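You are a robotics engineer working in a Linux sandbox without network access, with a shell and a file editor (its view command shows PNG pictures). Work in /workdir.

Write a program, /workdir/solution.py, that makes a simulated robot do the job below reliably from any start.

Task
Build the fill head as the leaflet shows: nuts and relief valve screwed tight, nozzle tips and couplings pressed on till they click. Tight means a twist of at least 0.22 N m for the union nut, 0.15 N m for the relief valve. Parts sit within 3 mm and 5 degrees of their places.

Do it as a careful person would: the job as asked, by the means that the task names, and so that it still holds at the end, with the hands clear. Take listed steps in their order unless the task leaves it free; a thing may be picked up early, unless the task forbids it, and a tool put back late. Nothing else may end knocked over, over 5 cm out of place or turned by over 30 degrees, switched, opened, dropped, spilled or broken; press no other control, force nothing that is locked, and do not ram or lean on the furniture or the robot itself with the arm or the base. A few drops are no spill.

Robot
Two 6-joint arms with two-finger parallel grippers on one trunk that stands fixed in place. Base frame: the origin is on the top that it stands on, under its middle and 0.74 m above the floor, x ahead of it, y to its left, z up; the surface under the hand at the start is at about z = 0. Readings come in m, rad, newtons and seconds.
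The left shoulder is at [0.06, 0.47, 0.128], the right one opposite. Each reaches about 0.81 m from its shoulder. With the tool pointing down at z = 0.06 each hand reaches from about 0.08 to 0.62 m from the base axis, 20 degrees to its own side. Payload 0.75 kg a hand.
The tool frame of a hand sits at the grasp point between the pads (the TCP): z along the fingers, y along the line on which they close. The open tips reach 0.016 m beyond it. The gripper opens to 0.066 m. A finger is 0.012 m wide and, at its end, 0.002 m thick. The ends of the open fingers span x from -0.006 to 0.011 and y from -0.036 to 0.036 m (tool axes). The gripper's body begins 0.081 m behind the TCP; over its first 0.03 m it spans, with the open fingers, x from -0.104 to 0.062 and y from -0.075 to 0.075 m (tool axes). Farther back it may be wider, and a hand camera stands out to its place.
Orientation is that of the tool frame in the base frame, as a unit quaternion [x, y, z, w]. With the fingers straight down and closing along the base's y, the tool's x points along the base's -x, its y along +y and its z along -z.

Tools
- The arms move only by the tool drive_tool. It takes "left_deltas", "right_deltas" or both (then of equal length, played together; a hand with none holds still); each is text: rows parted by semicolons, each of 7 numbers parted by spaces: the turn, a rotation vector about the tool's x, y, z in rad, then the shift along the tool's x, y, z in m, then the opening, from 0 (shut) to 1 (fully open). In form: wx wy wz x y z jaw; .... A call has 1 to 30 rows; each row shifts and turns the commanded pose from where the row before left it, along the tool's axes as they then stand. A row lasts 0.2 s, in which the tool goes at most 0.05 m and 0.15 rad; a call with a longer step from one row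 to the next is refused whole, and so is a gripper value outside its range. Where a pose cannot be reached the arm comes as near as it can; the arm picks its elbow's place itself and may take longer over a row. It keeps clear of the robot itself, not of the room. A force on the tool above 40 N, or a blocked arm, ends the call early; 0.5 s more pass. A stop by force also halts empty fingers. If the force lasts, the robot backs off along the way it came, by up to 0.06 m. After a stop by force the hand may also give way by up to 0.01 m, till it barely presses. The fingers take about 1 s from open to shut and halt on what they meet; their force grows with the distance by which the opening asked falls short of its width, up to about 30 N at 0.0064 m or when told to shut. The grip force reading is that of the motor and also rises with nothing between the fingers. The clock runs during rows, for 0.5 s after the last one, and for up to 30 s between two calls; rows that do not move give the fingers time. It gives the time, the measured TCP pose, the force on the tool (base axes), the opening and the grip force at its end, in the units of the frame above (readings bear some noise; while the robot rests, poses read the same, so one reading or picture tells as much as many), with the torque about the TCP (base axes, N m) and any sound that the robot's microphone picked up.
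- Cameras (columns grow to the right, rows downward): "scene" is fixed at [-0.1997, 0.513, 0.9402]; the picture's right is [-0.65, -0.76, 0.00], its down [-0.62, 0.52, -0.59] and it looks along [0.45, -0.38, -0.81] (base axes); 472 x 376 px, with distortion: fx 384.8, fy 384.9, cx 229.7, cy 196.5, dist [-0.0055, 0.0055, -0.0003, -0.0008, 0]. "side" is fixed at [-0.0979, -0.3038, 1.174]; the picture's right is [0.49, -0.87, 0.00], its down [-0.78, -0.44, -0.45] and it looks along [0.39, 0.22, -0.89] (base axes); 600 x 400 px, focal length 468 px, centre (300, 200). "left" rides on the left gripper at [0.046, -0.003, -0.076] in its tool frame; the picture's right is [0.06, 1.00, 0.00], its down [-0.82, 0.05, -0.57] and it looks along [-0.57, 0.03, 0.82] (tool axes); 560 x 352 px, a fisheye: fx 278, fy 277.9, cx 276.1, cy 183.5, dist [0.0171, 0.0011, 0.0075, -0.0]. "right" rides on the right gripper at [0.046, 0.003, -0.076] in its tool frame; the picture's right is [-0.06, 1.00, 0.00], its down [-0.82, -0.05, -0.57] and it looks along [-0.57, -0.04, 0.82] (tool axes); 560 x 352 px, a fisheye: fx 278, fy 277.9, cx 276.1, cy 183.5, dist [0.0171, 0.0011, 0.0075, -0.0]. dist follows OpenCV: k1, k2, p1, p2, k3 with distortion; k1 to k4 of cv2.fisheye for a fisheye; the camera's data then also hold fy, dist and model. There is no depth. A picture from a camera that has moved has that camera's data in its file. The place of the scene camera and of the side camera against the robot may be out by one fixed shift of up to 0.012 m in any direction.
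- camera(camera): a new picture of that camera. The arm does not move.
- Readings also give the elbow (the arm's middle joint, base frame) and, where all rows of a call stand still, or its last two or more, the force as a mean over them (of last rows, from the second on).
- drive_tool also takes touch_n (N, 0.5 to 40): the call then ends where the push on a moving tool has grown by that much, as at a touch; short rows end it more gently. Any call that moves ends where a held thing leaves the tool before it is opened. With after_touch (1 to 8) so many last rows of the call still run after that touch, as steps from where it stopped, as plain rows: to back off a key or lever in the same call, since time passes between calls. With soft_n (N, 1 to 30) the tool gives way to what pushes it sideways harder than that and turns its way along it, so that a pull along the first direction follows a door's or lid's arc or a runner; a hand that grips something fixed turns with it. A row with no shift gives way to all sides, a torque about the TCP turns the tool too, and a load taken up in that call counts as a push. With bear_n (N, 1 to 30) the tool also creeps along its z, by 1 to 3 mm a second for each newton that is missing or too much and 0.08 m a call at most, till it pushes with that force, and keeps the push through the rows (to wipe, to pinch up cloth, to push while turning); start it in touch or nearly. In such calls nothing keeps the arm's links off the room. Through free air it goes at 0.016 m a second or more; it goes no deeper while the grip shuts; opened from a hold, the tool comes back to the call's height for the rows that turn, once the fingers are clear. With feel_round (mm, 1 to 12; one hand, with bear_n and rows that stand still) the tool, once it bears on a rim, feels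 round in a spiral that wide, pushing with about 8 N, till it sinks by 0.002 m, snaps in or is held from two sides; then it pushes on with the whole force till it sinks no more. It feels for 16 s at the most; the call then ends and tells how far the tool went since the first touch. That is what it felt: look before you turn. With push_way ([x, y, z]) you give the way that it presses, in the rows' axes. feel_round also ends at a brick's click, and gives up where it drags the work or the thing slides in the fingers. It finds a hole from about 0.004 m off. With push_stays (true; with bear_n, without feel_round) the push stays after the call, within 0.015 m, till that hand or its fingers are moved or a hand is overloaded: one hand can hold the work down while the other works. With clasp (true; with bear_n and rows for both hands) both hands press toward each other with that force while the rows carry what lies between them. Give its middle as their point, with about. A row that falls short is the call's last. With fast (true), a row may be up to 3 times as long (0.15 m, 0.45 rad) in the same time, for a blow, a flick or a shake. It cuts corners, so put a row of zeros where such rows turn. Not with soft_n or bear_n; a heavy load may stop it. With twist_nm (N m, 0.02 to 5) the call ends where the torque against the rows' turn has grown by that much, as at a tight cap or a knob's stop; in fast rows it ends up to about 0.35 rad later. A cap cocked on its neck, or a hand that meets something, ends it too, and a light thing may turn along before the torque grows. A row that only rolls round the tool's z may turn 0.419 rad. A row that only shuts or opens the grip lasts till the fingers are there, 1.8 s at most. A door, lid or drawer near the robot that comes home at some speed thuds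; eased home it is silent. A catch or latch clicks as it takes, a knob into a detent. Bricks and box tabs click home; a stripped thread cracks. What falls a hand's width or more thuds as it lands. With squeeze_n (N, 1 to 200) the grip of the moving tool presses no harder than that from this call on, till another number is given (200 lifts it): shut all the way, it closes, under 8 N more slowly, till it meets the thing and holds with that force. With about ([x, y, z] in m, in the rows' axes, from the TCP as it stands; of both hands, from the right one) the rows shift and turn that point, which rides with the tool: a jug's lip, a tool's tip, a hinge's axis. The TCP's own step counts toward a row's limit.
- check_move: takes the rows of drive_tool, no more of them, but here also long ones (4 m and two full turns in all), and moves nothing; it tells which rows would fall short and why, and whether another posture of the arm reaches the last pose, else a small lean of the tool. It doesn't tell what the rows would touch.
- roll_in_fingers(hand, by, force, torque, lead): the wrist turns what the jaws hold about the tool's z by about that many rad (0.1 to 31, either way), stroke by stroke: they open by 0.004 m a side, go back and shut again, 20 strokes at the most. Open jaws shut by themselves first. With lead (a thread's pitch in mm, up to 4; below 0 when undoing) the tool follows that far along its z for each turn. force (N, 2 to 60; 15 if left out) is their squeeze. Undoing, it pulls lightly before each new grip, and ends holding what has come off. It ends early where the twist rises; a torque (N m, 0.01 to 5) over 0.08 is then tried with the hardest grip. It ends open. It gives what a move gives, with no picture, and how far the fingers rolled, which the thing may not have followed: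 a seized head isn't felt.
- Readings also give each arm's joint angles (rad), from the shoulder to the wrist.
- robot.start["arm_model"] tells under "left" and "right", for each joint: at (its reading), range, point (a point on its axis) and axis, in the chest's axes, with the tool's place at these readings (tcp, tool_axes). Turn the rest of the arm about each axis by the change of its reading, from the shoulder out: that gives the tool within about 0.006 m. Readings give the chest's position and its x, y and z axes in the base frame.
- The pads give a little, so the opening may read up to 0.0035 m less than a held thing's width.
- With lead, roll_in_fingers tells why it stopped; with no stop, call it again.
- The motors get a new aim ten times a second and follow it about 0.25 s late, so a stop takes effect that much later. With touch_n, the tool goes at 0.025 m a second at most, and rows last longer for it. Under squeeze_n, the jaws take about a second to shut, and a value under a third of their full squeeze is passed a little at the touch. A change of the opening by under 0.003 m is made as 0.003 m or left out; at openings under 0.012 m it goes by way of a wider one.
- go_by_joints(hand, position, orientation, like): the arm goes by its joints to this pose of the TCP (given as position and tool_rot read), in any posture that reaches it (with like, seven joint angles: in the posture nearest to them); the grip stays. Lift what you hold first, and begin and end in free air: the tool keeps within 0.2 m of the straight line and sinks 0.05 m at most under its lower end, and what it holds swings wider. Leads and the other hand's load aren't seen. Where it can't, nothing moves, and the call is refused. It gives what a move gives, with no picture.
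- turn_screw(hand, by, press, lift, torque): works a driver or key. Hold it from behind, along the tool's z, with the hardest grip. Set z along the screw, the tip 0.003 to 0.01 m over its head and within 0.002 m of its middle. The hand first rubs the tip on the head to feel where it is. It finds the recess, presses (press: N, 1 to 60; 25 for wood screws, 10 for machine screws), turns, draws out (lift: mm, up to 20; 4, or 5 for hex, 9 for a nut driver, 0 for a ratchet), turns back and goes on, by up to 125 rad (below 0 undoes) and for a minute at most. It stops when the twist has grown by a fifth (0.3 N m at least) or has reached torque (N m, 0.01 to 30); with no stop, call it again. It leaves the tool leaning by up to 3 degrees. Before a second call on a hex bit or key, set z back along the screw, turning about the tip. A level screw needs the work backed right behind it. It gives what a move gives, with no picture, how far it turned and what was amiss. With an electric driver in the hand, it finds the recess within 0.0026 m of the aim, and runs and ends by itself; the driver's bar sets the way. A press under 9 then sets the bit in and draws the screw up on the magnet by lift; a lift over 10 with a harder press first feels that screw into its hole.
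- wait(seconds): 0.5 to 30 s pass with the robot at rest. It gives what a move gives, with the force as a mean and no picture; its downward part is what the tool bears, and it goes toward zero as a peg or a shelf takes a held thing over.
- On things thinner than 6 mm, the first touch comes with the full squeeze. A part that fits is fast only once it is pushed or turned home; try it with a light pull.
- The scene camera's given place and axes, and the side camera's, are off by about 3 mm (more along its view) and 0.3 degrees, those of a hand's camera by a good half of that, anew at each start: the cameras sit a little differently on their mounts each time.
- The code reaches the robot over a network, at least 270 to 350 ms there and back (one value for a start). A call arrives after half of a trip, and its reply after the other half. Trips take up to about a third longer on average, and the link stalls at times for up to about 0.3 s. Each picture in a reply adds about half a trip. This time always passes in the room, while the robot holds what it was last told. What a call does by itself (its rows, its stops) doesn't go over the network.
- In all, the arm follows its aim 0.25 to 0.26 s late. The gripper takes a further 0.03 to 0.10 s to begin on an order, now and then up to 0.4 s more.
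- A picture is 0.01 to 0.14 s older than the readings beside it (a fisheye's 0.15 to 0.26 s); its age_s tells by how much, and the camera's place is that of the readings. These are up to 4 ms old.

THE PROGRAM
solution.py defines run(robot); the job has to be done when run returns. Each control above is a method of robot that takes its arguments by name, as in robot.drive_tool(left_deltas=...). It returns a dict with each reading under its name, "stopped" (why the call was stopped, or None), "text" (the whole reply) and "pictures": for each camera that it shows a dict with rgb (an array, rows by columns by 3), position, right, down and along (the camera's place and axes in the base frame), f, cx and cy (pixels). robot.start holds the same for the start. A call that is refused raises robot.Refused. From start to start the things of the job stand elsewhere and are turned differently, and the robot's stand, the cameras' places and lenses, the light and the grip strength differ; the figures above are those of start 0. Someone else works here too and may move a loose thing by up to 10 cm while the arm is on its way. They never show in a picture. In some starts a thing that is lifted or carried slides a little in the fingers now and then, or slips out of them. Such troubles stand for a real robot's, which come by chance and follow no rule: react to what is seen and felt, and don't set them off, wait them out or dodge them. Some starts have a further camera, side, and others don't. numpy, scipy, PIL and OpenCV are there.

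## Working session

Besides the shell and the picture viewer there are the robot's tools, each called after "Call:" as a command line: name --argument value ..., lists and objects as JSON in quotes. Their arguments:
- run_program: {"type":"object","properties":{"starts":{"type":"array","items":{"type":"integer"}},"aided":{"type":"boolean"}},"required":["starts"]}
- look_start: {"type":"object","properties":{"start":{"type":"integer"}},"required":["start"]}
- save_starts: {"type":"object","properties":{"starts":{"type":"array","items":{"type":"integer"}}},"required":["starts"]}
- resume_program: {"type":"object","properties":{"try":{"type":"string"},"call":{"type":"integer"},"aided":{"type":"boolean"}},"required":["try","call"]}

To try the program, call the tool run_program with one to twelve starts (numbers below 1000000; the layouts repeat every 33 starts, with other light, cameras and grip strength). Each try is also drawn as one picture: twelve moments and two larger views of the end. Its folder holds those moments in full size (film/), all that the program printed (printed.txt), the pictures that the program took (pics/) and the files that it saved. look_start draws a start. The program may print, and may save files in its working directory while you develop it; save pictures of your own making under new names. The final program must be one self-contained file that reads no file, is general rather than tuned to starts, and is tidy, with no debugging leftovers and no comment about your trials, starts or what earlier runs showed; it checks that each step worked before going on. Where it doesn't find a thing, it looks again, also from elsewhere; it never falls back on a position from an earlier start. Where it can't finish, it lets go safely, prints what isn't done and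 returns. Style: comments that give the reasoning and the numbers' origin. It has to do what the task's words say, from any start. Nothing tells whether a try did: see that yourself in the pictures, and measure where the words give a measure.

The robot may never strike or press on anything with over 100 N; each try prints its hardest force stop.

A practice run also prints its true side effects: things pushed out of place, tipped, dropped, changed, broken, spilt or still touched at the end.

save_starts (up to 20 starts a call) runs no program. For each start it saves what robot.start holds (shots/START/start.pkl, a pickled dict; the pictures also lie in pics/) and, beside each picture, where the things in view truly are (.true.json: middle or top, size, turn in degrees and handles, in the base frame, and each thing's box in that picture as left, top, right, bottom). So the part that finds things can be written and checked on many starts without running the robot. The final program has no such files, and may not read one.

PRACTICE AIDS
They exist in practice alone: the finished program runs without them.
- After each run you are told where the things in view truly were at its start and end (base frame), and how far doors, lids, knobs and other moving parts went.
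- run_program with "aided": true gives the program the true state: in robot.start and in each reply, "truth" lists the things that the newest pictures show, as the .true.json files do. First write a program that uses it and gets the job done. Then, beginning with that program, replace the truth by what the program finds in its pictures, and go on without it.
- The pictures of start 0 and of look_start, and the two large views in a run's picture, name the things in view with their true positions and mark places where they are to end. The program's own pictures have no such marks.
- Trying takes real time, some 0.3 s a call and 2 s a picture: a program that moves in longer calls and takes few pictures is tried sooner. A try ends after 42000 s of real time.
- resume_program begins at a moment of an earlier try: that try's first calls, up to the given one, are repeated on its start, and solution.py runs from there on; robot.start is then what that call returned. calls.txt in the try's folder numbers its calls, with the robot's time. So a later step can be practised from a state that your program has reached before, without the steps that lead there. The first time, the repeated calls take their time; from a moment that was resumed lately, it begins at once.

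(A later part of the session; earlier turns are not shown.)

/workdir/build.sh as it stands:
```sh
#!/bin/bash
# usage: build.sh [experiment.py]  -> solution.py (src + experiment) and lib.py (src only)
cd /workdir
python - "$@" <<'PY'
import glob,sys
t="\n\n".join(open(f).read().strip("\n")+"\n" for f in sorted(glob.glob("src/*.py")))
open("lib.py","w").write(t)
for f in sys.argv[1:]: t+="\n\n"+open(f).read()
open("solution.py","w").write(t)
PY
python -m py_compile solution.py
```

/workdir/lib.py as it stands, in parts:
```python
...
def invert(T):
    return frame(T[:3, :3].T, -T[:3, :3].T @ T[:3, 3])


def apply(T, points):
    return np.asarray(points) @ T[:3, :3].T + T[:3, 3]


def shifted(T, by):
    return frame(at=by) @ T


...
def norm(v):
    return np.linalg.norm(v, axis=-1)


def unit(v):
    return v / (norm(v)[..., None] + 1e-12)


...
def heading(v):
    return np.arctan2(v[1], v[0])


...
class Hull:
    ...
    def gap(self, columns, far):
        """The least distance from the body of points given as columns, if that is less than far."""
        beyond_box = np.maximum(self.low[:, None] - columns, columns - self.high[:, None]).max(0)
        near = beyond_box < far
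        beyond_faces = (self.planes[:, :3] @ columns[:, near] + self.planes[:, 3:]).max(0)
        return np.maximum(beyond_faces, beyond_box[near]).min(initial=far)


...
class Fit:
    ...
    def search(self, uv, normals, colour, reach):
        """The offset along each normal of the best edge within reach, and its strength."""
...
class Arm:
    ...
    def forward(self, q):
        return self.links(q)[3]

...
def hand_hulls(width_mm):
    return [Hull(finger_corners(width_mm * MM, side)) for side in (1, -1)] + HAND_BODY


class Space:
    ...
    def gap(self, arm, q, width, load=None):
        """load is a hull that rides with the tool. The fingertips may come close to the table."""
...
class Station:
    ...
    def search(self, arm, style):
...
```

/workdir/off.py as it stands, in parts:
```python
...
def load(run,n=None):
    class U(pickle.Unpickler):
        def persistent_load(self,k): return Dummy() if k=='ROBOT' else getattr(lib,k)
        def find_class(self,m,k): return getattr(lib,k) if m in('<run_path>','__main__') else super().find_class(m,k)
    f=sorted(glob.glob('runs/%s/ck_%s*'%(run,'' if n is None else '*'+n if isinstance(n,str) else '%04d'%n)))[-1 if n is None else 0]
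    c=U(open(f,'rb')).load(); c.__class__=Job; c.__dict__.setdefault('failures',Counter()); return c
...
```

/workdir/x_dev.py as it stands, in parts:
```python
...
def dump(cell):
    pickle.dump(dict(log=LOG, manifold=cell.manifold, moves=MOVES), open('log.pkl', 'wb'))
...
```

```bash
cd /workdir && sed -n 118,219p src/25_things.py; cat off.py ed.py ev.sh tt.sh seg.sh
```

```text
def block_edges(box, eye):
    """The outline of a bright block on the dark table."""
    found = []
    for across, lengthwise in ((X, Y), (Y, X), (-X, Y), (-Y, X)):
        half, out = box.high @ lengthwise * lengthwise, abs(box.high @ across)
        # A side face that shows may look like the top or mirror the table, so either of its
        # edges may be the clear one; seen at a graze the two can't be told apart.
        graze = (eye @ across - out) / eye[2]
        heights = [box.high[2]] if graze < 0.01 else [] if graze < 0.12 else [box.high[2], box.low[2]]
        if box is PLATE and lengthwise is X:
            heights = [box.high[2]]     # black brackets cover the plate's ends
        for z in heights:
            middle = out * across + z * Z
            found.append(line_edge(middle - half, middle + half, across, BRIGHT, 5 * MM))
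    return np.vstack(found)


def manifold_edges(eye):
    """The plate's outline, the ports' dark holes and the black collar, in the manifold's axes."""
    found = [block_edges(PLATE, eye), moved_edges(frame(at=BEER_PLACE), COLLAR.outline(eye - BEER_PLACE, 3 * MM))]
    for place in PORT_PLACES:
        if unit(eye - place)[2] > 0.75:      # from lower down the hole's bright wall fills it
            found.append(circle_edge(place + 13 * MM * Z, 6.25 * MM, DARK, 16))
    return np.vstack(found)


class Body:
    """A shape at a pose in the room."""

    def __init__(self, shape, pose):
        self.shape, self.pose = shape, pose

    def blocks(self, eye, points, grow=0.0):
        back = invert(self.pose)
        return self.shape.blocks(apply(back, eye), apply(back, points), grow)

    def distance(self, points):
        return self.shape.distance(apply(invert(self.pose), points))

    def pieces(self):
        return [apply(self.pose, piece) for piece in self.shape.pieces]

    def skin(self):
        return apply(self.pose, self.shape.skin)


def resting_spread(pose, middle, shift, yaw, height=0.5 * MM, lean=0.01):
    """The spread of a thing's pose on the table, for twists in its own axes."""
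    carry = carry_over(invert(pose) @ frame(at=middle))
    return carry @ spread(lean, lean, yaw, shift, shift, height) @ carry.T


class Rack(Body):
    def __init__(self, pose):
        super().__init__(RACK, pose)

    def middle(self):
        return self.pose[:3, 3]

    def edges(self, eye):
        return block_edges(RACK, eye)

    def doubt(self, shift):
        return resting_spread(self.pose, self.middle(), shift, 0.03)


class Part(Body):
    """state is loose, held, fitted or lost. shade is its brightness against the table's."""

    def __init__(self, kind, pose, state="loose"):
        super().__init__(kind, pose)
        self.state, self.shade = state, 1.0

    def middle(self):
        return apply(self.pose, self.shape.length / 2 * Z)

    def edges(self, eye):
        return self.shape.edges(eye, abs(self.pose[2, 2]) < 0.8)

    def doubt(self, shift):
        """The spread of its pose. If it leans on something, its tilt and height are in doubt too."""
        lean = np.arccos(self.pose[2, 2].clip(-1, 1))
        propped = abs(np.r_[self.shape.rests, 0] - lean).min() > 0.05
        return resting_spread(self.pose, self.middle(), shift, 0.12, *[1.5 * MM, 0.05] * bool(propped))

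    def turned_over(self):
        return Part(self.shape, self.pose @ frame(rot_y(np.pi), self.shape.length * Z))


def unhidden(edges_from, pose, bodies, grow=1.5 * MM):
    """The edges of a model at this pose, less those behind or right beside these bodies."""
    def visible(eye):
        edges = edges_from(eye)
        eye, points = apply(pose, eye), apply(pose, edges[:, :3])
        points = points + unit(eye - points) * 3 * grow
        hidden = np.zeros(len(edges), bool)
        for body in bodies:
            hidden |= body.blocks(eye, points, grow)
        return edges[~hidden]
    return visible
# offline: restore a checkpoint without a robot
from dv import *
import lib,glob
class Dummy: n=0
def load(run,n=None):
    class U(pickle.Unpickler):
        def persistent_load(self,k): return Dummy() if k=='ROBOT' else getattr(lib,k)
        def find_class(self,m,k): return getattr(lib,k) if m in('<run_path>','__main__') else super().find_class(m,k)
    f=sorted(glob.glob('runs/%s/ck_%s*'%(run,'' if n is None else '*'+n if isinstance(n,str) else '%04d'%n)))[-1 if n is None else 0]
    c=U(open(f,'rb')).load(); c.__class__=Job; c.__dict__.setdefault('failures',Counter()); return c
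def views(run): return pickle.load(open('runs/%s/log.pkl'%run,'rb'))['log']
def lean_of(h): return '%d' % round(np.degrees(h.style.lean)) + ('/%d/%.1f' % (np.degrees(h.style.skew), h.style.share) if h.style.share else '')
def sh(c,st):
    t=time.time(); o=[]
    for arm in c.arms:
        o.append(arm.side[0]+': '+' '.join('%s(%.1f,az%d)'%(lean_of(h),h.cost,np.degrees(heading(h.tool[:3,2]+1e-3*-h.tool[:3,0]))) for l in sorted(STYLES) if (h:=st.hold(arm,l))))
    print('   ',*o,'%.1fs'%(time.time()-t))
def ws(way): return 'NONE' if not way else ' > '.join('%s%s(%.1f+%.1f)%s'%(l.take.arm.side[0],lean_of(l.take),l.take.cost,l.give.cost,'' if l is way[-1] else '@'+(l.goal.seat.name[-1] if l.goal.seat else '%.2f,%.2f'%tuple(l.goal.pose[:2,3]))) for l in way)
def dry(c,show=lambda w:True):
    for seat in c.seats:
        if seat.done: continue
        t=time.time(); cand=c.candidates(seat); note=''
        if not cand: print('  ',seat.name,'no candidate'); continue
        for k in range(3):
            p,w=next(((p,w) for p in cand if (w:=c.way(p,seat))),(cand[0],None))
            if w: break
            try: b,leg=c.next_leg(seat)
            except Trouble: break
            note+=' CLEAR %s %s %s;'%(b.shape.name,np.round(b.middle()*1e3),ws([leg])); b.pose=leg.goal.pose
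        if not w or note or show(w): print('  ',seat.name,note,np.round(p.middle()*1e3),ws(w),'%.1fs'%(time.time()-t))
        p.pose,p.state,seat.part=c.seat_pose(seat),'fitted',p
def sub(f,a,b):
    import glob; f=glob.glob('/workdir/src/%s*'%f)[0] if f[0].isdigit() else f
    t=open(f).read(); assert t.count(a)==1,(f,a,t.count(a)); open(f,'w').write(t.replace(a,b))
#!/bin/bash
# ev.sh RUN [pattern]: events only
grep -E "^(${2:-TROUBLE|DONE|STOCK|WAY|SWING|PUSH|INSPECT|GAUGE})" /workdir/runs/$1/trace.txt | sed -E 's/ +/ /g; s/\[ /[/g' | cut -c1-${W:-150}
#!/bin/bash
# tt.sh RUN [from-call] [to-call]: compact trace
awk -v a=${2:-0} -v b=${3:-99999} '/^  [0-9]/{n=$1} n>=a && n<=b' /workdir/runs/$1/trace.txt | sed -E 's/ +/ /g; s/\[ /[/g; s/ Mz [-0-9.]+//; s/sight_manifold/M/; s/stops so far: [0-9]+, the hardest at [0-9]+ N//' | cut -c1-${W:-150}
#!/bin/bash
# seg.sh RUN 'from-pattern' 'to-pattern' [moves]: events between two lines, surveys left out
awk -v a="$2" -v b="$3" '$0~a{p=1} p{print} p&&$0~b{exit}' /workdir/runs/$1/trace.txt | grep -vE "^   (part|true)|refine" | awk '/^=== checkpoint.*trouble/{s=1} /^STOCK/{s=0} !s || /SINK|TROUB|loose|held|INSP|GAUGE/' | sed -E 's/ +/ /g; s/\[ /[/g; s/ Mz [-0-9.]+//; s/sight_manifold/M/; s/stops so far: [0-9]+, the hardest at [0-9]+ N//' | cut -c1-${W:-130} | if [ -z "$4" ]; then grep -vE "^ [0-9]+ .*F \[.*\] $| M n"; else cat; fi
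```

```bash
cd /workdir && cat > t30.py <<'E'
import pickle,re,collections
P=pickle.load(open('runs/044_start0/probe.pkl','rb'))
c=collections.Counter()
for Q,j,t in P:
    m=re.findall(r'\(row (\d+): ([^;)]*)',t)
    c[tuple(sorted(set(x[1] for x in m)))]+=1
for k,v in c.most_common(): print(v,k)
for i in (0,1,2,5,9): print(len(P[i][0]),P[i][1],P[i][2][:700]); print()
E
python t30.py
```

```text
763 ("the arm would meet the robot's body",)
135 ()
2 ("the arm can't take that pose from this posture",)
18 0.8099923687682562 right hand would fall short: row 12, 13, 14, 15, 16, 17 (row 12: the arm would meet the robot's body; short by 0.012 m and 0.0 rad; no clear posture reaches the last pose from here; it does with the tool turned by [-0.157, 0.367, -0.332] rad about the base axes)

24 0.40504358431373527 right hand would fall short: row 18, 19, 20, 21, 22, 23 (row 18: the arm would meet the robot's body; short by 0.009 m and 0.0 rad; no clear posture reaches the last pose from here)

29 0.7781453756167376 right hand would fall short: row 23, 24, 25, 26, 27, 28 (row 23: the arm would meet the robot's body; short by 0.009 m and 0.0 rad; no clear posture reaches the last pose from here)

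29 0.5845796783728755 every row is in reach

29 0.43731893837779034 right hand would fall short: row 28 (row 28: the arm would meet the robot's body; short by 0.008 m and 0.0 rad; another posture of the arm reaches the last pose)
```

```bash
cd /workdir && ./build.sh && cat > t30.py <<'E'
from off import *
import re
import matplotlib
E
python -c "import matplotlib" ; cat dv.py | head -30; cat > t30.py <<'E'
from off import *
import re
P=pickle.load(open('runs/044_start0/probe.pkl','rb'))
c=load('043_start19','survey'); arm=c.arms[1]; ctr=arm.shoulder*[1,1,0]
print(arm.shoulder)
B=[];F=[]
for Q,j,t in P:
    m=re.search(r"\(row (\d+): the arm would meet the robot's body; short by ([\d.]+) m",t)
    if m:
        k=int(m[1]); s=float(m[2])
        if k<10: continue
        T=arm.forward(Q[k]); u=unit((T[:3,3]-ctr)*[1,1,0])
        B.append((shifted(T,u*s),j,s,Q[k]))
        F+=[(arm.forward(q),j,q) for q in Q[9:k]]
    elif 'every' in t: F+=[(arm.forward(q),j,q) for q in Q[9:]]
print(len(B),len(F),np.unique([b[2] for b in B],return_counts=True))
pickle.dump((B,F,ctr),open('v/probe2.pkl','wb'))
import random
for T,j,s,q in B[:40]:
    p=T[:3,3]-ctr; u=unit(p*[1,1,0]); L=np.array([u,np.cross(Z,u),Z])
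    print('r%.0f z%.0f az%.0f'%(norm(p[:2])*1e3,p[2]*1e3,np.degrees(heading(p))),'zaxis',np.round(L@T[:3,2],2),'x',np.round(L@T[:3,0],2),'j%.2f'%j)
E
python t30.py
```

```text
from lib import *
import pickle,util,time,sys
np.set_printoptions(linewidth=200,suppress=True,precision=2)
def pic(e): return cv2.imdecode(e['png'],1) if 'png' in e else cv2.imread(e['file'])
def mkview(e):
    rgb=pic(e)
    v=View(dict(rgb=rgb,f=e['focal'][0],fy=e['focal'][1],cx=e['centre'][0],cy=e['centre'][1],dist=e['bend'][:-1][::-1]),e['pose'],e['mount'],e['width'],e.get('tint'))
    v.e=e; return v
def dots(im,uv,c,r=0,k=1):
    for p in uv:
        p=(int(round((p[0]+.5)*k-.5)),int(round((p[1]+.5)*k-.5))); cv2.circle(im,p,r,c,-1)
    return im
def rect(v,o,ex,ey,xr,yr,k=6,ticks=True):
    """picture resampled on the plane o+x*ex+y*ey (mm ranges), k px/mm, y up"""
    x,y=np.meshgrid(np.arange(xr[0],xr[1],1/k),np.arange(yr[1],yr[0],-1/k))
    uv=v.pixels(o+(x[...,None]*ex+y[...,None]*ey)*1e-3).astype(np.float32)
    im=np.clip(cv2.remap(v.rgb,uv,None,cv2.INTER_CUBIC),0,255).astype(np.uint8)
    if ticks:
        for a in range(-200,200,5):
            for b in range(-200,200,5):
                u,w=int((a-xr[0])*k),int((yr[1]-b)*k)
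                if 0<=u<im.shape[1]-1 and 0<=w<im.shape[0]-1: im[w:w+2,u:u+2]=(255,0,255) if a%10 or b%10 else (255,255,0) if a and b else (255,0,0)
    return im
[ 0.06 -0.47  0.13]
762 11684 (array([0.  , 0.  , 0.01, 0.01, 0.01, 0.01, 0.01, 0.01, 0.01, 0.01, 0.01, 0.01, 0.01]), array([70, 36, 64, 98, 50, 66, 96, 42, 42, 78, 57, 36, 27]))
r266 z26 az-43 zaxis [ 0.59 -0.25 -0.77] x [ 0.7  -0.31  0.64] j0.81
r191 z9 az-59 zaxis [ 0.24 -0.1  -0.97] x [-0.89  0.37 -0.26] j0.41
r131 z98 az-8 zaxis [ 0.27 -0.1  -0.96] x [-0.9   0.32 -0.28] j0.78
r175 z15 az-17 zaxis [ 0.02 -0.01 -1.  ] x [-0.78  0.63 -0.02] j0.84
r150 z78 az9 zaxis [ 0.07 -0.11 -0.99] x [ 0.51 -0.85  0.13] j0.73
r123 z58 az74 zaxis [-0.25  0.02 -0.97] x [-0.96  0.07  0.25] j0.45
r165 z8 az-77 zaxis [ 0.08 -0.05 -1.  ] x [ 0.86 -0.51  0.09] j0.88
r70 z198 az-18 zaxis [ 0.23  0.28 -0.93] x [-0.58 -0.72 -0.36] j0.44
r189 z15 az-62 zaxis [ 0.02 -0.12 -0.99] x [ 0.16 -0.98  0.12] j0.88
r173 z49 az-77 zaxis [ 0.06  0.18 -0.98] x [-0.29 -0.94 -0.19] j0.96
r136 z74 az57 zaxis [ 0.01 -0.   -1.  ] x [-0.97  0.26 -0.01] j0.46
r161 z70 az45 zaxis [ 0.36 -0.21 -0.91] x [ 0.79 -0.45  0.42] j0.85
r175 z26 az-95 zaxis [ 0.03 -0.23 -0.97] x [-0.14  0.96 -0.24] j0.34
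r209 z8 az11 zaxis [ 0.3   0.28 -0.91] x [0.67 0.62 0.41] j0.51
r173 z24 az29 zaxis [-0.12  0.22 -0.97] x [ 0.46 -0.85 -0.25] j0.45
r187 z21 az-80 zaxis [ 0.09 -0.14 -0.99] x [ 0.54 -0.83  0.17] j0.86
r140 z68 az73 zaxis [-0.17 -0.11 -0.98] x [-0.82 -0.53  0.2 ] j0.72
r173 z8 az102 zaxis [ 0.09  0.06 -0.99] x [-0.81 -0.58 -0.11] j0.43
r184 z21 az-55 zaxis [ 0.17  0.16 -0.97] x [-0.71 -0.66 -0.24] j0.98
r152 z20 az97 zaxis [-0.17  0.18 -0.97] x [-0.66  0.7   0.25] j0.36
r156 z77 az-0 zaxis [ 0.27  0.28 -0.92] x [-0.64 -0.66 -0.39] j0.47
r170 z39 az-66 zaxis [-0.01  0.75 -0.66] x [ 0.01 -0.66 -0.75] j0.82
r189 z13 az99 zaxis [-0.01 -0.27 -0.96] x [ 0.04  0.96 -0.27] j0.94
r149 z19 az50 zaxis [-0.1   0.04 -0.99] x [ 0.92 -0.38 -0.11] j0.79
r190 z53 az-58 zaxis [ 0.27 -0.41 -0.87] x [-0.48  0.73 -0.49] j0.50
r179 z32 az103 zaxis [ 0.2  -0.17 -0.97] x [-0.72  0.64 -0.26] j0.31
r181 z9 az-50 zaxis [-0.03  0.09 -1.  ] x [-0.35  0.93  0.09] j0.41
r154 z86 az-88 zaxis [-0.03 -0.4  -0.92] x [-0.07 -0.91  0.4 ] j0.60
r203 z13 az30 zaxis [ 0.14  0.28 -0.95] x [0.44 0.84 0.31] j0.51
r153 z50 az72 zaxis [ 0.08  0.04 -1.  ] x [0.88 0.46 0.09] j0.81
r123 z25 az-85 zaxis [-0.53 -0.21 -0.82] x [-0.77 -0.3   0.57] j0.43
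r197 z9 az-35 zaxis [ 0.15 -0.19 -0.97] x [ 0.59 -0.77  0.24] j0.45
r127 z63 az-87 zaxis [-0.06  0.   -1.  ] x [-1.    0.01  0.06] j0.93
r185 z57 az-26 zaxis [ 0.22  0.27 -0.94] x [0.58 0.74 0.35] j0.37
r217 z19 az-2 zaxis [ 0.33  0.6  -0.73] x [0.35 0.64 0.68] j0.78
r176 z39 az-19 zaxis [-0.04  0.21 -0.98] x [ 0.19 -0.96 -0.22] j0.94
r133 z95 az2 zaxis [-0.27 -0.07 -0.96] x [-0.93 -0.23  0.28] j0.80
r173 z88 az17 zaxis [ 0.72 -0.28 -0.64] x [-0.6   0.23 -0.77] j0.39
r131 z53 az-86 zaxis [-0.39 -0.25 -0.89] x [ 0.75  0.47 -0.46] j0.89
r177 z18 az39 zaxis [-0.09 -0.26 -0.96] x [-0.32 -0.91  0.27] j0.53Traceback (most recent call last):
  File "<string>", line 1, in <module>
    import matplotlib
ModuleNotFoundError: No module named 'matplotlib'
```

```bash
cd /workdir && cat > t31.py <<'E'
from off import *
from scipy.optimize import least_squares
B,F,ctr=pickle.load(open('v/probe2.pkl','rb'))
TB=np.array([b[0] for b in B]); TB[:,:3,3]-=ctr; JB=np.array([b[1] for b in B])
TF=np.array([b[0] for b in F]); TF[:,:3,3]-=ctr; JF=np.array([b[1] for b in F])
az=np.arctan2(TB[:,1,3],TB[:,0,3])
def dist(x,T,K,full=False):
    S=x[2:].reshape(K,4); p=np.einsum('nij,kj->nki',T[:,:3,:3],S[:,:3])+T[:,None,:3,3]
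    dz=p[...,2]-np.clip(p[...,2],x[0],x[1])
    d=np.sqrt(p[...,0]**2+p[...,1]**2+dz**2)-S[:,3]
    return d if full else d.min(1)
rng=np.random.default_rng(0)
for K in (2,4,6,8):
  best=None
  for it in range(12):
    S=np.c_[rng.normal(0,.04,(K,2)),rng.uniform(-.16,0,K),np.full(K,.11)]
    x=np.r_[0,rng.uniform(.06,.2),S.ravel()]
    r=least_squares(lambda x:dist(x,TB,K)*1e3,x,loss='soft_l1',f_scale=1,x_scale=.01,max_nfev=60)
    if best is None or r.cost<best.cost: best=r
  d=dist(best.x,TB,K,True); e=d.min(1)*1e3
  print(K,'med %.1f p90 %.1f'%(np.median(abs(e)),np.percentile(abs(e),90)),best.x[:2]*1e3); print(np.c_[best.x[2:].reshape(K,4)*1e3,np.bincount(d.argmin(1),minlength=K)].round())
E
time python t31.py
```

```text
2 med 7.4 p90 22.0 [ 0.   40.57]
[[  -6.   -0.  -67.  183.  715.]
 [ -61.   -6. -142.  167.   47.]]
4 med 5.3 p90 15.6 [ 0.68 39.59]
[[  -5.    4.   -4.  138.  180.]
 [  -1.   41.  -53.  148.  221.]
 [   2.  -40.  -47.  146.  225.]
 [ -13.   -4. -153.  203.  136.]]
6 med 5.0 p90 13.7 [115.6   45.98]
[[  69.  -49.   58.   55.   35.]
 [  -2.   39.  -56.  148.  237.]
 [ -12.    2.  -21.  141.  108.]
 [  64.   40.   66.   53.   44.]
 [ -14.    0. -159.  199.  114.]
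 [  -0.  -39.  -62.  150.  224.]]
8 med 4.3 p90 13.2 [52.41 39.61]
[[ -36.  -18.  -95.  133.    0.]
 [  18.    4.   32.  107.   96.]
 [-105.   -5.   81.   71.   28.]
 [  -3.  -35.  -87.  161.  125.]
 [-105.   -2. -147.  136.   36.]
 [  -5.   14. -124.  181.   63.]
 [  -2.   39.  -46.  146.  250.]
 [   2.  -39.  -35.  141.  164.]]
real	0m31.016s
user	0m59.801s
sys	0m0.069s
```

```bash
cd /workdir && cat > t32.py <<'E'
from off import *
B,F,ctr=pickle.load(open('v/probe2.pkl','rb'))
# scatter: for each boundary pose, finger-hull point nearest to the axis
img=np.full((700,1400,3),255,np.uint8)
rows=[]
for T,j,s,q in B:
    H=hand_hulls(round(j*66.1)); T=shifted(T,-ctr)
    f=apply(T,np.vstack([h.corners for h in H[:2]])); r=norm(f[:,:2])
    rail=apply(T,H[2].corners)
    rows.append((np.degrees(heading(T[:3,3])),T[2,3]*1e3,r.min()*1e3,f[r.argmin(),2]*1e3,np.degrees(np.arccos(-T[2,2])),j,norm(T[:2,3])*1e3))
R=np.array(rows)
for a,z,r,zz,t,j,r0 in R:
    col=(int(255*(a+100)/210),0,int(255-255*(a+100)/210))
    cv2.circle(img,(int(r*2.5),int(690-zz*2.2)),2,col,-1)
    if z<45 and t<30: cv2.circle(img,(int(700+(a+110)*3),int(690-(r-80)*5)),2,(0,int(200*j),0),-1)
for v in range(0,280,20):
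    cv2.putText(img,str(v),(int(v*2.5),698),0,.35,(0,0,0)); cv2.putText(img,str(v),(0,int(690-v*2.2)),0,.35,(0,0,0)); cv2.putText(img,str(v+80),(680,int(690-v*5)),0,.35,(0,0,0))
for a in range(-100,120,20): cv2.putText(img,str(a),(int(700+(a+110)*3),698),0,.35,(0,0,0))
cv2.imwrite('v/p.png',img)
E
python t32.py
```

```text
(no output)
```

View /workdir/v/p.png

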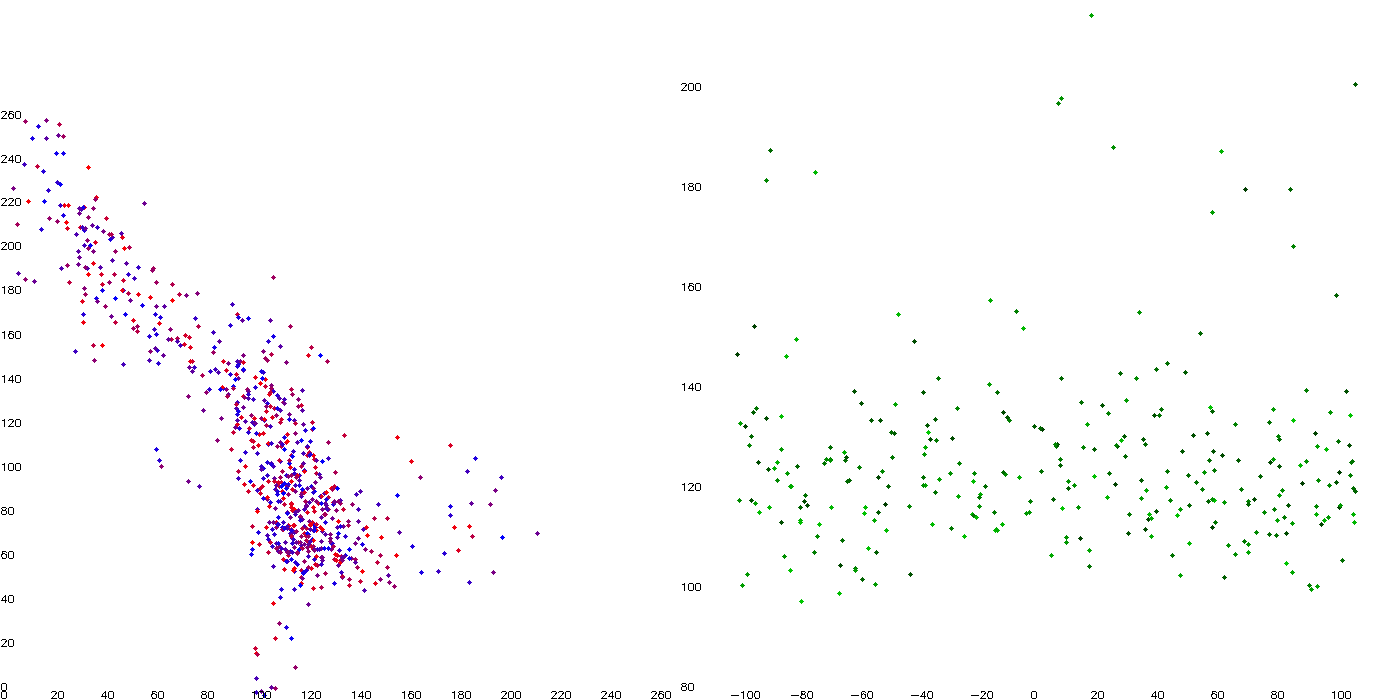

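```bash
cd /workdir && cat > t33.py <<'E'
from off import *
from scipy.optimize import least_squares
B,F,ctr=pickle.load(open('v/probe2.pkl','rb'))
TB=np.array([b[0] for b in B]); TB[:,:3,3]-=ctr; JB=np.array([b[1] for b in B]); QB=np.array([b[3] for b in B])
def loc(T,c): return np.einsum('nji,nj->ni',T[:,:3,:3],c-T[:,:3,3])
# smooth nonparametric check: how well is the boundary a surface in the tool frame for a ball at height zc
from scipy.spatial import cKDTree
def feats(p): 
    d=unit(p-[0,0,-.07]); return d,norm(p-[0,0,-.07])
for xc in (-.04,-.02,0,.02):
  for zc in (0,.02,.04,.06,.08):
    p=loc(TB,np.array([xc,0,zc])); d,r=feats(p)
    _,ix=cKDTree(d).query(d,9); e=[]
    for i in range(len(d)):
        A=np.c_[np.ones(8),d[ix[i,1:]]-d[i]]; co=np.linalg.lstsq(A.T@A+1e-4*np.diag([0,1,1,1]),A.T@r[ix[i,1:]],rcond=None)[0]; e.append(r[i]-co[0])
    e=np.array(e)*1e3; print(xc,zc,'med %.1f p90 %.1f'%(np.median(abs(e)),np.percentile(abs(e),90)),'corr jaw %.2f'%np.corrcoef(e,JB)[0,1])
E
python t33.py
```

```text
-0.04 0 med 12.9 p90 31.3 corr jaw 0.04
-0.04 0.02 med 12.4 p90 29.8 corr jaw 0.03
-0.04 0.04 med 13.4 p90 28.4 corr jaw 0.02
-0.04 0.06 med 14.5 p90 30.3 corr jaw 0.03
-0.04 0.08 med 15.4 p90 32.3 corr jaw 0.01
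-0.02 0 med 8.9 p90 24.2 corr jaw 0.04
-0.02 0.02 med 9.1 p90 22.0 corr jaw 0.02
-0.02 0.04 med 9.4 p90 20.8 corr jaw 0.03
-0.02 0.06 med 10.1 p90 21.7 corr jaw 0.02
-0.02 0.08 med 10.8 p90 23.8 corr jaw 0.01
0 0 med 6.4 p90 21.4 corr jaw 0.02
0 0.02 med 5.2 p90 17.3 corr jaw 0.01
0 0.04 med 5.2 p90 14.6 corr jaw 0.01
0 0.06 med 5.0 p90 15.5 corr jaw -0.01
0 0.08 med 6.4 p90 19.6 corr jaw 0.01
0.02 0 med 8.8 p90 26.8 corr jaw -0.02
0.02 0.02 med 8.1 p90 22.2 corr jaw -0.01
0.02 0.04 med 7.5 p90 21.9 corr jaw -0.01
0.02 0.06 med 7.5 p90 22.2 corr jaw -0.00
0.02 0.08 med 7.8 p90 23.4 corr jaw 0.01
```

```bash
cd /workdir && cat > t34.py <<'E'
from off import *
from scipy.optimize import least_squares
B,F,ctr=pickle.load(open('v/probe2.pkl','rb'))
TB=np.array([b[0] for b in B]); TB[:,:3,3]-=ctr; JB=np.array([b[1] for b in B]); QB=np.array([b[3] for b in B]); SB=np.array([b[2] for b in B])
U=unit(TB[:,:3,3]*[1,1,0])
# sphere x sphere model, base spheres free in 3D
def dist(x,T,M,K):
    A=x[:4*M].reshape(M,4); S=x[4*M:].reshape(K,4); p=np.einsum('nij,kj->nki',T[:,:3,:3],S[:,:3])+T[:,None,:3,3]
    return (norm(p[:,:,None]-A[:,:3])-S[:,3,None]-A[:,3])
rng=np.random.default_rng(0)
def boxd(x,T,K):
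    # rounded cylinder obstacle (radius x0, top x1) vs spheres
    S=x[2:].reshape(K,4); p=np.einsum('nij,kj->nki',T[:,:3,:3],S[:,:3])+T[:,None,:3,3]
    o=norm(p[...,:2])-x[0]; u=p[...,2]-x[1]
    return np.hypot(np.maximum(o,0),np.maximum(u,0))+np.minimum(np.maximum(o,u),0)-S[:,3]
for w in (1,0):
  T=TB.copy(); T[:,:3,3]+=U*((w-1)*SB+(1-w)*.006)[:,None]
  for K in (5,8):
    best=None
    for it in range(8):
        S=np.c_[rng.normal(0,.04,(K,2)),rng.uniform(-.16,0,K),np.full(K,.04)]
        x=np.r_[rng.uniform(.03,.1),rng.uniform(.04,.1),S.ravel()]
        r=least_squares(lambda x:boxd(x,T,K).min(1)*1e3,x,loss='soft_l1',f_scale=1,x_scale=.01,max_nfev=60)
        if best is None or r.cost<best.cost: best=r
    d=boxd(best.x,T,K); e=d.min(1)*1e3
    print(w,K,'med %.1f p90 %.1f'%(np.median(abs(e)),np.percentile(abs(e),90)),best.x[:2]*1e3); print(np.c_[best.x[2:].reshape(K,4)*1e3,np.bincount(d.argmin(1),minlength=K)].round())
    print('corr',[round(np.corrcoef(e,v)[0,1],2) for v in (JB,SB,*QB.T)])
E
time python t34.py
```

```text
1 5 med 5.4 p90 14.9 [-9.59 36.54]
[[  -2.   41.  -54.  157.  208.]
 [  -5.   13. -125.  191.   72.]
 [ -63.   -9. -155.  177.   50.]
 [   0.  -38.  -57.  161.  242.]
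 [  -4.    4.   -8.  150.  190.]]
corr [np.float64(0.02), np.float64(0.02), np.float64(0.03), np.float64(-0.04), np.float64(-0.34), np.float64(-0.09), np.float64(0.23), np.float64(0.08)]
1 8 med 4.7 p90 13.7 [37.15 55.31]
[[ -58.    4.   52.   54.   62.]
 [ -71.   -6. -138.  120.   50.]
 [  -1.  -38.  -72.  115.  155.]
 [ -41.   87.  -29.  -43.    0.]
 [   2.  -33.  -14.   95.  131.]
 [  -4.   40.  -80.  117.  159.]
 [   3.   33.  -12.   95.  171.]
 [  26.    2. -116.  116.   34.]]
corr [np.float64(-0.04), np.float64(-0.04), np.float64(0.05), np.float64(-0.1), np.float64(-0.28), np.float64(-0.08), np.float64(0.25), np.float64(0.07)]
0 5 med 5.5 p90 15.9 [-10.52  42.15]
[[  -3.   12. -130.  188.   67.]
 [  -2.  -38.  -63.  160.  243.]
 [ -94.   -1. -156.  152.   41.]
 [  -1.   38.  -53.  156.  247.]
 [  -1.    1.   -2.  141.  164.]]
corr [np.float64(0.01), np.float64(-0.25), np.float64(0.02), np.float64(0.01), np.float64(-0.37), np.float64(-0.05), np.float64(0.22), np.float64(0.07)]
0 8 med 5.2 p90 15.9 [36.41 68.43]
[[  27.   -6.   21.   63.  107.]
 [  -3.   11. -122.  134.   79.]
 [   4.   44.  -47.   96.  149.]
 [ -24.   67.  -59.   74.   68.]
 [  -0.  -41.  -56.  105.  224.]
 [ -34.    5.   25.   68.   81.]
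 [ -55.   -8. -152.  126.   54.]
 [ 147.   99. -123.  -13.    0.]]
corr [np.float64(0.0), np.float64(-0.23), np.float64(0.02), np.float64(0.03), np.float64(-0.32), np.float64(-0.1), np.float64(0.18), np.float64(0.04)]
real	0m35.663s
user	1m8.079s
sys	0m0.135s
```

```bash
cd /workdir && ls shots | head -50 | tr '\n' ' '; ls shots/0 shots/0/pics; python - <<'E'
import json,glob,numpy as np
d=json.load(open(glob.glob('shots/0/pics/*scene*.true.json')[0])); print(str(d)[:900])
E
```

```text
0 1 10 11 12 13 14 15 16 17 18 19 2 20 21 22 23 24 25 26 27 28 29 3 30 31 32 33 34 35 36 37 38 39 4 5 6 7 8 9 shots/0:
pics
start.pkl

shots/0/pics:
000_left.json
000_left.png
000_left.true.json
000_right.json
000_right.png
000_right.true.json
000_scene.json
000_scene.png
000_scene.true.json
000_side.json
000_side.png
000_side.true.json
{'time_s': 0.0, 'things': [{'name': 'fill tube', 'centre': [0.319, 0.345, 0.066], 'size': [0.021, 0.021, 0.112], 'yaw': -92.0, 'tilt': 0, 'foot_top_z': [0.01, 0.122], 'box': [143, 225, 156, 249]}, {'name': 'can bell', 'centre': [0.364, -0.358, 0.015], 'size': [0.052, 0.052, 0.03], 'yaw': 137.0, 'tilt': 0, 'foot_top_z': [0.0, 0.03], 'box': [309, 113, 325, 128]}, {'name': 'fill tube', 'centre': [0.318, 0.3, 0.066], 'size': [0.021, 0.021, 0.112], 'yaw': -92.0, 'tilt': 0, 'foot_top_z': [0.01, 0.122], 'box': [159, 216, 170, 240]}, {'name': 'can bell', 'centre': [0.578, -0.431, 0.015], 'size': [0.052, 0.052, 0.03], 'yaw': -54.0, 'tilt': 0, 'foot_top_z': [0.0, 0.03], 'box': [281, 75, 295, 88]}, {'name': 'fill tube', 'centre': [0.316, 0.256, 0.066], 'size': [0.021, 0.021, 0.112], 'yaw': -92.0, 'tilt': 0, 'foot_top_z': [0.01, 0.122], 'box': [173, 207, 184, 232]}, {'name': 'can bell', 'centre': [0
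```

```bash
cd /workdir && python - <<'E'
import json,glob,numpy as np
for s in range(33):
    th={}
    for f in glob.glob('shots/%d/pics/*.true.json'%s):
        for t in json.load(open(f))['things']: th[(t['name'],tuple(t['centre']))]=1
    L=sorted((min(np.hypot(c[0]-.06,c[1]-y) for y in(.47,-.47)),n,c) for n,c in th)
    print(s,len(L),' | '.join('%s r%.0f'%(n.split()[-1],r*1e3) for r,n,c in L[:3] if r<.2),'   far: %s r%.0f'%(L[-1][1].split()[-1],L[-1][0]*1e3))
E
for r in runs/0{38,39,43}_*; do echo $r $(grep -E "^   part (relief|coupl)" $r/trace.txt | head -3 | sed -E 's/.*\[ *([-0-9.]+) +([-0-9.]+) .*/\1 \2/' | awk '{y=$2<0?-$2:$2; printf "%d ", sqrt(($1-60)^2+(y-470)^2)}'); done
```

```text
0 16 nut r195    far: nut r583
1 16 tip r143 | tip r190    far: nut r618
2 16 bell r179 | bell r198    far: bell r577
3 16     far: bell r580
4 16 nut r162    far: tip r511
5 16 nut r149 | bell r153    far: bell r532
6 16 tip r160    far: nut r622
7 16     far: bell r571
8 16 nut r164 | bell r184    far: tip r520
9 16 tip r176 | bell r198    far: nut r616
10 16     far: tip r569
11 16     far: bell r577
12 16 nut r181    far: bell r510
13 16 tip r155 | nut r157 | nut r163    far: tip r551
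14 16 tip r198    far: tip r646
15 16 bell r169 | nut r188    far: nut r621
16 16 tip r179    far: nut r541
17 16 nut r193 | nut r194 | bell r195    far: tip r486
18 16 tip r152 | bell r183    far: nut r576
19 16 nut r127 | tip r175 | bell r175    far: tube r550
20 16 tip r159    far: bell r509
21 16 tip r142 | bell r159 | nut r164    far: bell r602
22 16 bell r159    far: tip r525
23 16 bell r171    far: nut r564
24 16 bell r199    far: nut r614
25 16 nut r141 | bell r160    far: bell r484
26 16 bell r154    far: tip r590
27 16 bell r191 | tip r197    far: tip r560
28 16 bell r155 | nut r173 | tip r182    far: bell r535
29 16 bell r187    far: bell r520
30 16 bell r159 | nut r162    far: nut r568
31 16     far: bell r499
32 16     far: nut r547
runs/038_start1 310 528 495
runs/038_start2 499 501 533
runs/038_start3 180 262 206
runs/038_start4 152 238 419
runs/039_start3 180 263 206
runs/039_start4 151 238 419
runs/039_start5 335 266 221
runs/039_start6 339 576 533
runs/039_start7 172 188 529
runs/039_start8 512 427 566
runs/043_start15 316 509 226
runs/043_start16 479 246 255
runs/043_start17 263 199 263
runs/043_start18 177 325 503
runs/043_start19 464 413 226
runs/043_start20 328 538 418
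runs/043_start21 294 508 404
runs/043_start22 395 554 370
```

```bash
cd /workdir && cat > t35.py <<'E'
from off import *
from scipy.optimize import least_squares
B,F,ctr=pickle.load(open('v/probe2.pkl','rb'))
TB=np.array([b[0] for b in B]); TB[:,:3,3]-=ctr; JB=np.array([b[1] for b in B]); QB=np.array([b[3] for b in B]); SB=np.array([b[2] for b in B])
def boxd(x,T,K):
    S=x[2:].reshape(K,4); p=np.einsum('nij,kj->nki',T[:,:3,:3],S[:,:3])+T[:,None,:3,3]
    o=norm(p[...,:2])-x[0]; u=p[...,2]-x[1]
    return np.hypot(np.maximum(o,0),np.maximum(u,0))+np.minimum(np.maximum(o,u),0)-S[:,3],p
x=np.r_[37,55,-71,-6,-138,120,-1,-38,-72,115,2,-33,-14,95,-4,40,-80,117,3,33,-12,95,26,2,-116,116]*1e-3; K=6
r=least_squares(lambda x:boxd(x,TB,K)[0].min(1)*1e3,x,loss='soft_l1',f_scale=3,x_scale=.01,max_nfev=200)
d,p=boxd(r.x,TB,K); e=d.min(1)*1e3; k=d.argmin(1); P=p[np.arange(len(p)),k]
print(r.x[:2]*1e3); print(np.c_[r.x[2:].reshape(K,4)*1e3,np.bincount(k,minlength=K)].round()); print(np.median(abs(e)))
img=np.full((500,1500,3),255,np.uint8); cols=[(255,0,0),(0,160,0),(0,0,255),(200,0,200),(0,180,180),(0,0,0)]
for ei,ki,Pi,T,q in zip(e,k,P,TB,QB):
    y=int(250-ei*7)
    cv2.circle(img,(int(250+np.degrees(heading(Pi))*2),y),2,cols[ki],-1)
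    cv2.circle(img,(int(520+Pi[2]*1500),y),2,cols[ki],-1)
    cv2.circle(img,(int(1250+np.degrees(q[5])*1.4),y),2,cols[ki],-1)
cv2.imwrite('v/p.png',img)
E
time python t35.py
```

```text
[-15.83  30.18]
[[-102.   -2. -151.  156.   37.]
 [  -2.  -35.  -85.  180.  135.]
 [   2.  -36.  -29.  158.  199.]
 [  -3.   40.  -82.  175.  156.]
 [  -1.   31.  -21.  157.  217.]
 [  84.   21.  -99.  113.   18.]]
4.650496931895315
real	0m2.006s
user	0m2.674s
sys	0m0.183s
```

View /workdir/v/p.png

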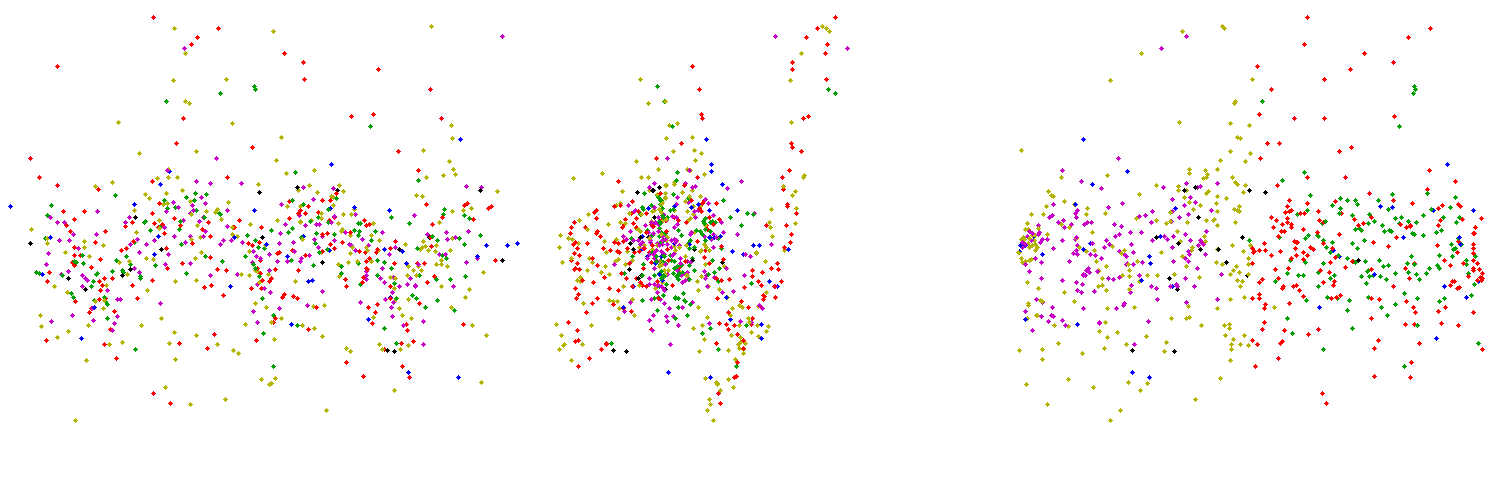

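```bash
cd /workdir && cat > t36.py <<'E'
from off import *
from scipy.optimize import least_squares
B,F,ctr=pickle.load(open('v/probe2.pkl','rb'))
TB=np.array([b[0] for b in B]); TB[:,:3,3]-=ctr; JB=np.array([b[1] for b in B])
TF=np.array([b[0] for b in F]); TF[:,:3,3]-=ctr
low=TB[:,2,3]<0.12; TB=TB[low]
def spheres(x):
    a=x[1:].reshape(-1,4); return np.vstack([a[:2],a[:2]*[1,-1,1,1],a[2:]*[1,0,1,1]])
def dist(x,T):
    S=spheres(x); p=np.einsum('nij,kj->nki',T[:,:3,:3],S[:,:3])+T[:,None,:3,3]
    return (norm(p-[0,0,x[0]])-S[:,3]).min(1)
x=np.r_[40,0,38,-85,160,0,34,-25,141,-100,0,-150,140,84,0,-99,97]*1e-3
r=least_squares(lambda x:dist(x,TB)*1e3,x,loss='soft_l1',f_scale=5,x_scale=.01,max_nfev=200)
print(r.x[0]*1e3); print(spheres(r.x)*1e3); e=dist(r.x,TB)*1e3; print(np.percentile(e,[0,1,5,25,50,75,95,99,100]))
# single set of 3: two fingers + camera
def dist2(x,T):
    S=np.array([[0,x[1],x[2],x[3]],[0,-x[1],x[2],x[3]],[x[4],0,x[5],x[6]]]); p=np.einsum('nij,kj->nki',T[:,:3,:3],S[:,:3])+T[:,None,:3,3]
    return (norm(p-[0,0,x[0]])-S[:,3]).min(1)
r=least_squares(lambda x:dist2(x,TB)*1e3,np.r_[40,36,-55,155,-30,-150,190]*1e-3,loss='soft_l1',f_scale=5,x_scale=.01,max_nfev=200); print(r.x*1e3); print(np.percentile(dist2(r.x,TB)*1e3,[0,1,5,25,50,75,95,99,100]))
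for zc in(.02,.03,.04,.05):
  H=hand_hulls(66); e=np.array([min(h.gap(apply(invert(T),[[0,0,zc]]).T.copy(),1) for h in H) for T in TB])*1e3; print(zc,np.percentile(e,[0,1,5,25,50,75,95,99,100]))
E
time python t36.py
```

```text
30.562416672477063
[[  -2.17   33.25  -86.23  166.65]
 [   0.97   35.76  -17.07  138.43]
 [  -2.17  -33.25  -86.23  166.65]
 [   0.97  -35.76  -17.07  138.43]
 [-105.46    0.   -142.72  138.7 ]
 [ 186.51   -0.   -113.57   -0.23]]
[-21.56 -17.83 -12.16  -4.12   0.01   4.52  11.47  19.13  25.98]
[  32.63   36.12  -36.62  147.43  -13.9  -147.04  204.23]
[-29.63 -19.15 -13.55  -5.11  -0.07   5.01  13.96  23.96  29.03]
0.02 [ 59.87  71.09  80.48  91.94 101.79 111.57 125.3  131.05 133.93]
0.03 [ 52.33  66.02  76.02  88.35  97.88 107.74 121.12 126.69 130.18]
0.04 [ 45.64  59.73  72.74  84.54  93.9  104.01 117.21 123.46 126.42]
0.05 [ 43.19  56.07  70.25  80.45  90.83 100.82 114.91 118.66 122.67]
real	0m1.546s
user	0m1.631s
sys	0m0.143s
```

```bash
cd /workdir && grep -E "^TROUBLE" runs/043_start*/trace.txt runs/039*/trace.txt | sed -E 's/runs\///; s/\/trace.txt:TROUBLE//' | cut -c1-170
```

```text
043_start15 the relief valve doesn't get tight < screw step assemble run run
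043_start16 the union nut 2 doesn't get tight < screw step assemble run run
043_start17 the union nut 1 isn't seen on its seat < gauge screw step assemble run
043_start17 the nozzle tip lies the other way round < sight_loose lay_down put_down bring step
043_start17 the nozzle tip 2 is stuck above its seat < step assemble run run <module>
043_start17 the nozzle tip lies the other way round < sight_loose lay_down put_down bring step
043_start17 stopped on the way: stopped in row 7 (right hand): the force on the tool passed its limit at 49 N (the readings are from after the stop); the commanded pose i
043_start17 stopped on the way: stopped in row 3 (right hand): the force on the tool passed its limit at 50 N (the readings are from after the stop); the commanded pose i
043_start17 stopped on the way: stopped in row 3 (right hand): the force on the tool passed its limit at 48 N (the readings are from after the stop); the commanded pose i
043_start17 stopped on the way: stopped in row 3 (right hand): the force on the tool passed its limit at 47 N (the readings are from after the stop); the commanded pose i
043_start18 the relief valve doesn't get tight < screw step assemble run run
043_start18 the union nut is not where it was < sight_loose take bring step assemble
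043_start18 the coupling lies the other way round < sight_loose take bring step assemble
043_start18 the coupling is not where it was < sight_loose take bring step assemble
043_start18 the coupling lies the other way round < sight_loose take bring step assemble
043_start18 the coupling is not where it was < sight_loose take bring step assemble
043_start19 there is no union nut that a hand can bring < next_leg bring step assemble run
043_start19 there is no union nut that a hand can bring < next_leg bring step assemble run
043_start19 there is no union nut that a hand can bring < next_leg bring step assemble run
043_start19 there is no union nut that a hand can bring < next_leg bring step assemble run
043_start19 there is no union nut that a hand can bring < next_leg bring step assemble run
043_start19 there is no union nut that a hand can bring < next_leg bring step assemble run
043_start19 there is no union nut that a hand can bring < next_leg bring step assemble run
043_start19 there is no union nut that a hand can bring < next_leg bring step assemble run
043_start20 the relief valve is not where it was < sight_loose take bring step assemble
043_start21 the union nut is not where it was < sight_loose take bring step assemble
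043_start21 the right arm would meet the robot's own body < send follow glide take bring
043_start22 the relief valve is not where it was < sight_loose take bring step assemble
043_start22 the fill tube 4 doesn't go on < insert fit bring step assemble
043_start22 there is no coupling that a hand can bring < next_leg bring step assemble run
043_start22 there is no coupling that a hand can bring < next_leg bring step assemble run
043_start22 out of the right arm's reach < glide take bring step assemble
043_start22 stopped on the way: stopped in row 7 (right hand): the force on the tool passed its limit at 40 N (the readings are from after the stop); the commanded pose i
043_start22 stopped on the way: stopped in row 9 (right hand): the force on the tool passed its limit at 40 N (the readings are from after the stop); the commanded pose i
043_start22 there is no coupling that a hand can bring < next_leg bring step assemble run
043_start22 there is no coupling that a hand can bring < next_leg bring step assemble run
043_start22 there is no coupling that a hand can bring < next_leg bring step assemble run
039_start3 out of the right arm's reach < go_to press step assemble run
039_start3 out of the right arm's reach < go_to press step assemble run
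039_start3 out of the right arm's reach < go_to press step assemble run
039_start3 out of the right arm's reach < go_to press step assemble run
039_start3 out of the right arm's reach < go_to press step assemble run
039_start3 out of the right arm's reach < go_to press step assemble run
039_start3 out of the right arm's reach < go_to press step assemble run
039_start3 out of the right arm's reach < go_to press step assemble run
039_start4 the union nut has slipped out of the fingers < check_load send follow glide take
039_start5 the coupling is not where it was < sight_loose lay_down put_down bring step
039_start6 the union nut is not where it was < sight_loose take bring step assemble
039_start6 the union nut has slipped out of the fingers < check_load send follow travel go_to
039_start6 out of the right arm's reach < glide sink insert fit bring
039_start6 the right arm would meet the robot's own body < send follow home_in take bring
039_start6 the right arm would meet the robot's own body < send follow travel go_to take
039_start6 the right arm would meet the robot's own body < send follow travel go_to take
039_start6 the nozzle tip 1 is stuck above its seat < step assemble run run <module>
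039_start7 the grey coupling on GAS doesn't go on < insert fit bring step assemble
039_start8 the relief valve is not where it was < sight_loose take bring step assemble
039_start8 the union nut has slipped out of the fingers < check_load send follow travel go_to
039_start8 there is no union nut that a hand can bring < next_leg bring step assemble run
039_start8 there is no union nut that a hand can bring < next_leg bring step assemble run
039_start8 there is no union nut that a hand can bring < next_leg bring step assemble run
039_start8 there is no union nut that a hand can bring < next_leg bring step assemble run
039_start8 there is no union nut that a hand can bring < next_leg bring step assemble run
039_start8 there is no union nut that a hand can bring < next_leg bring step assemble run
039_start8 there is no union nut that a hand can bring < next_leg bring step assemble run
039_start8 there is no union nut that a hand can bring < next_leg bring step assemble run
```

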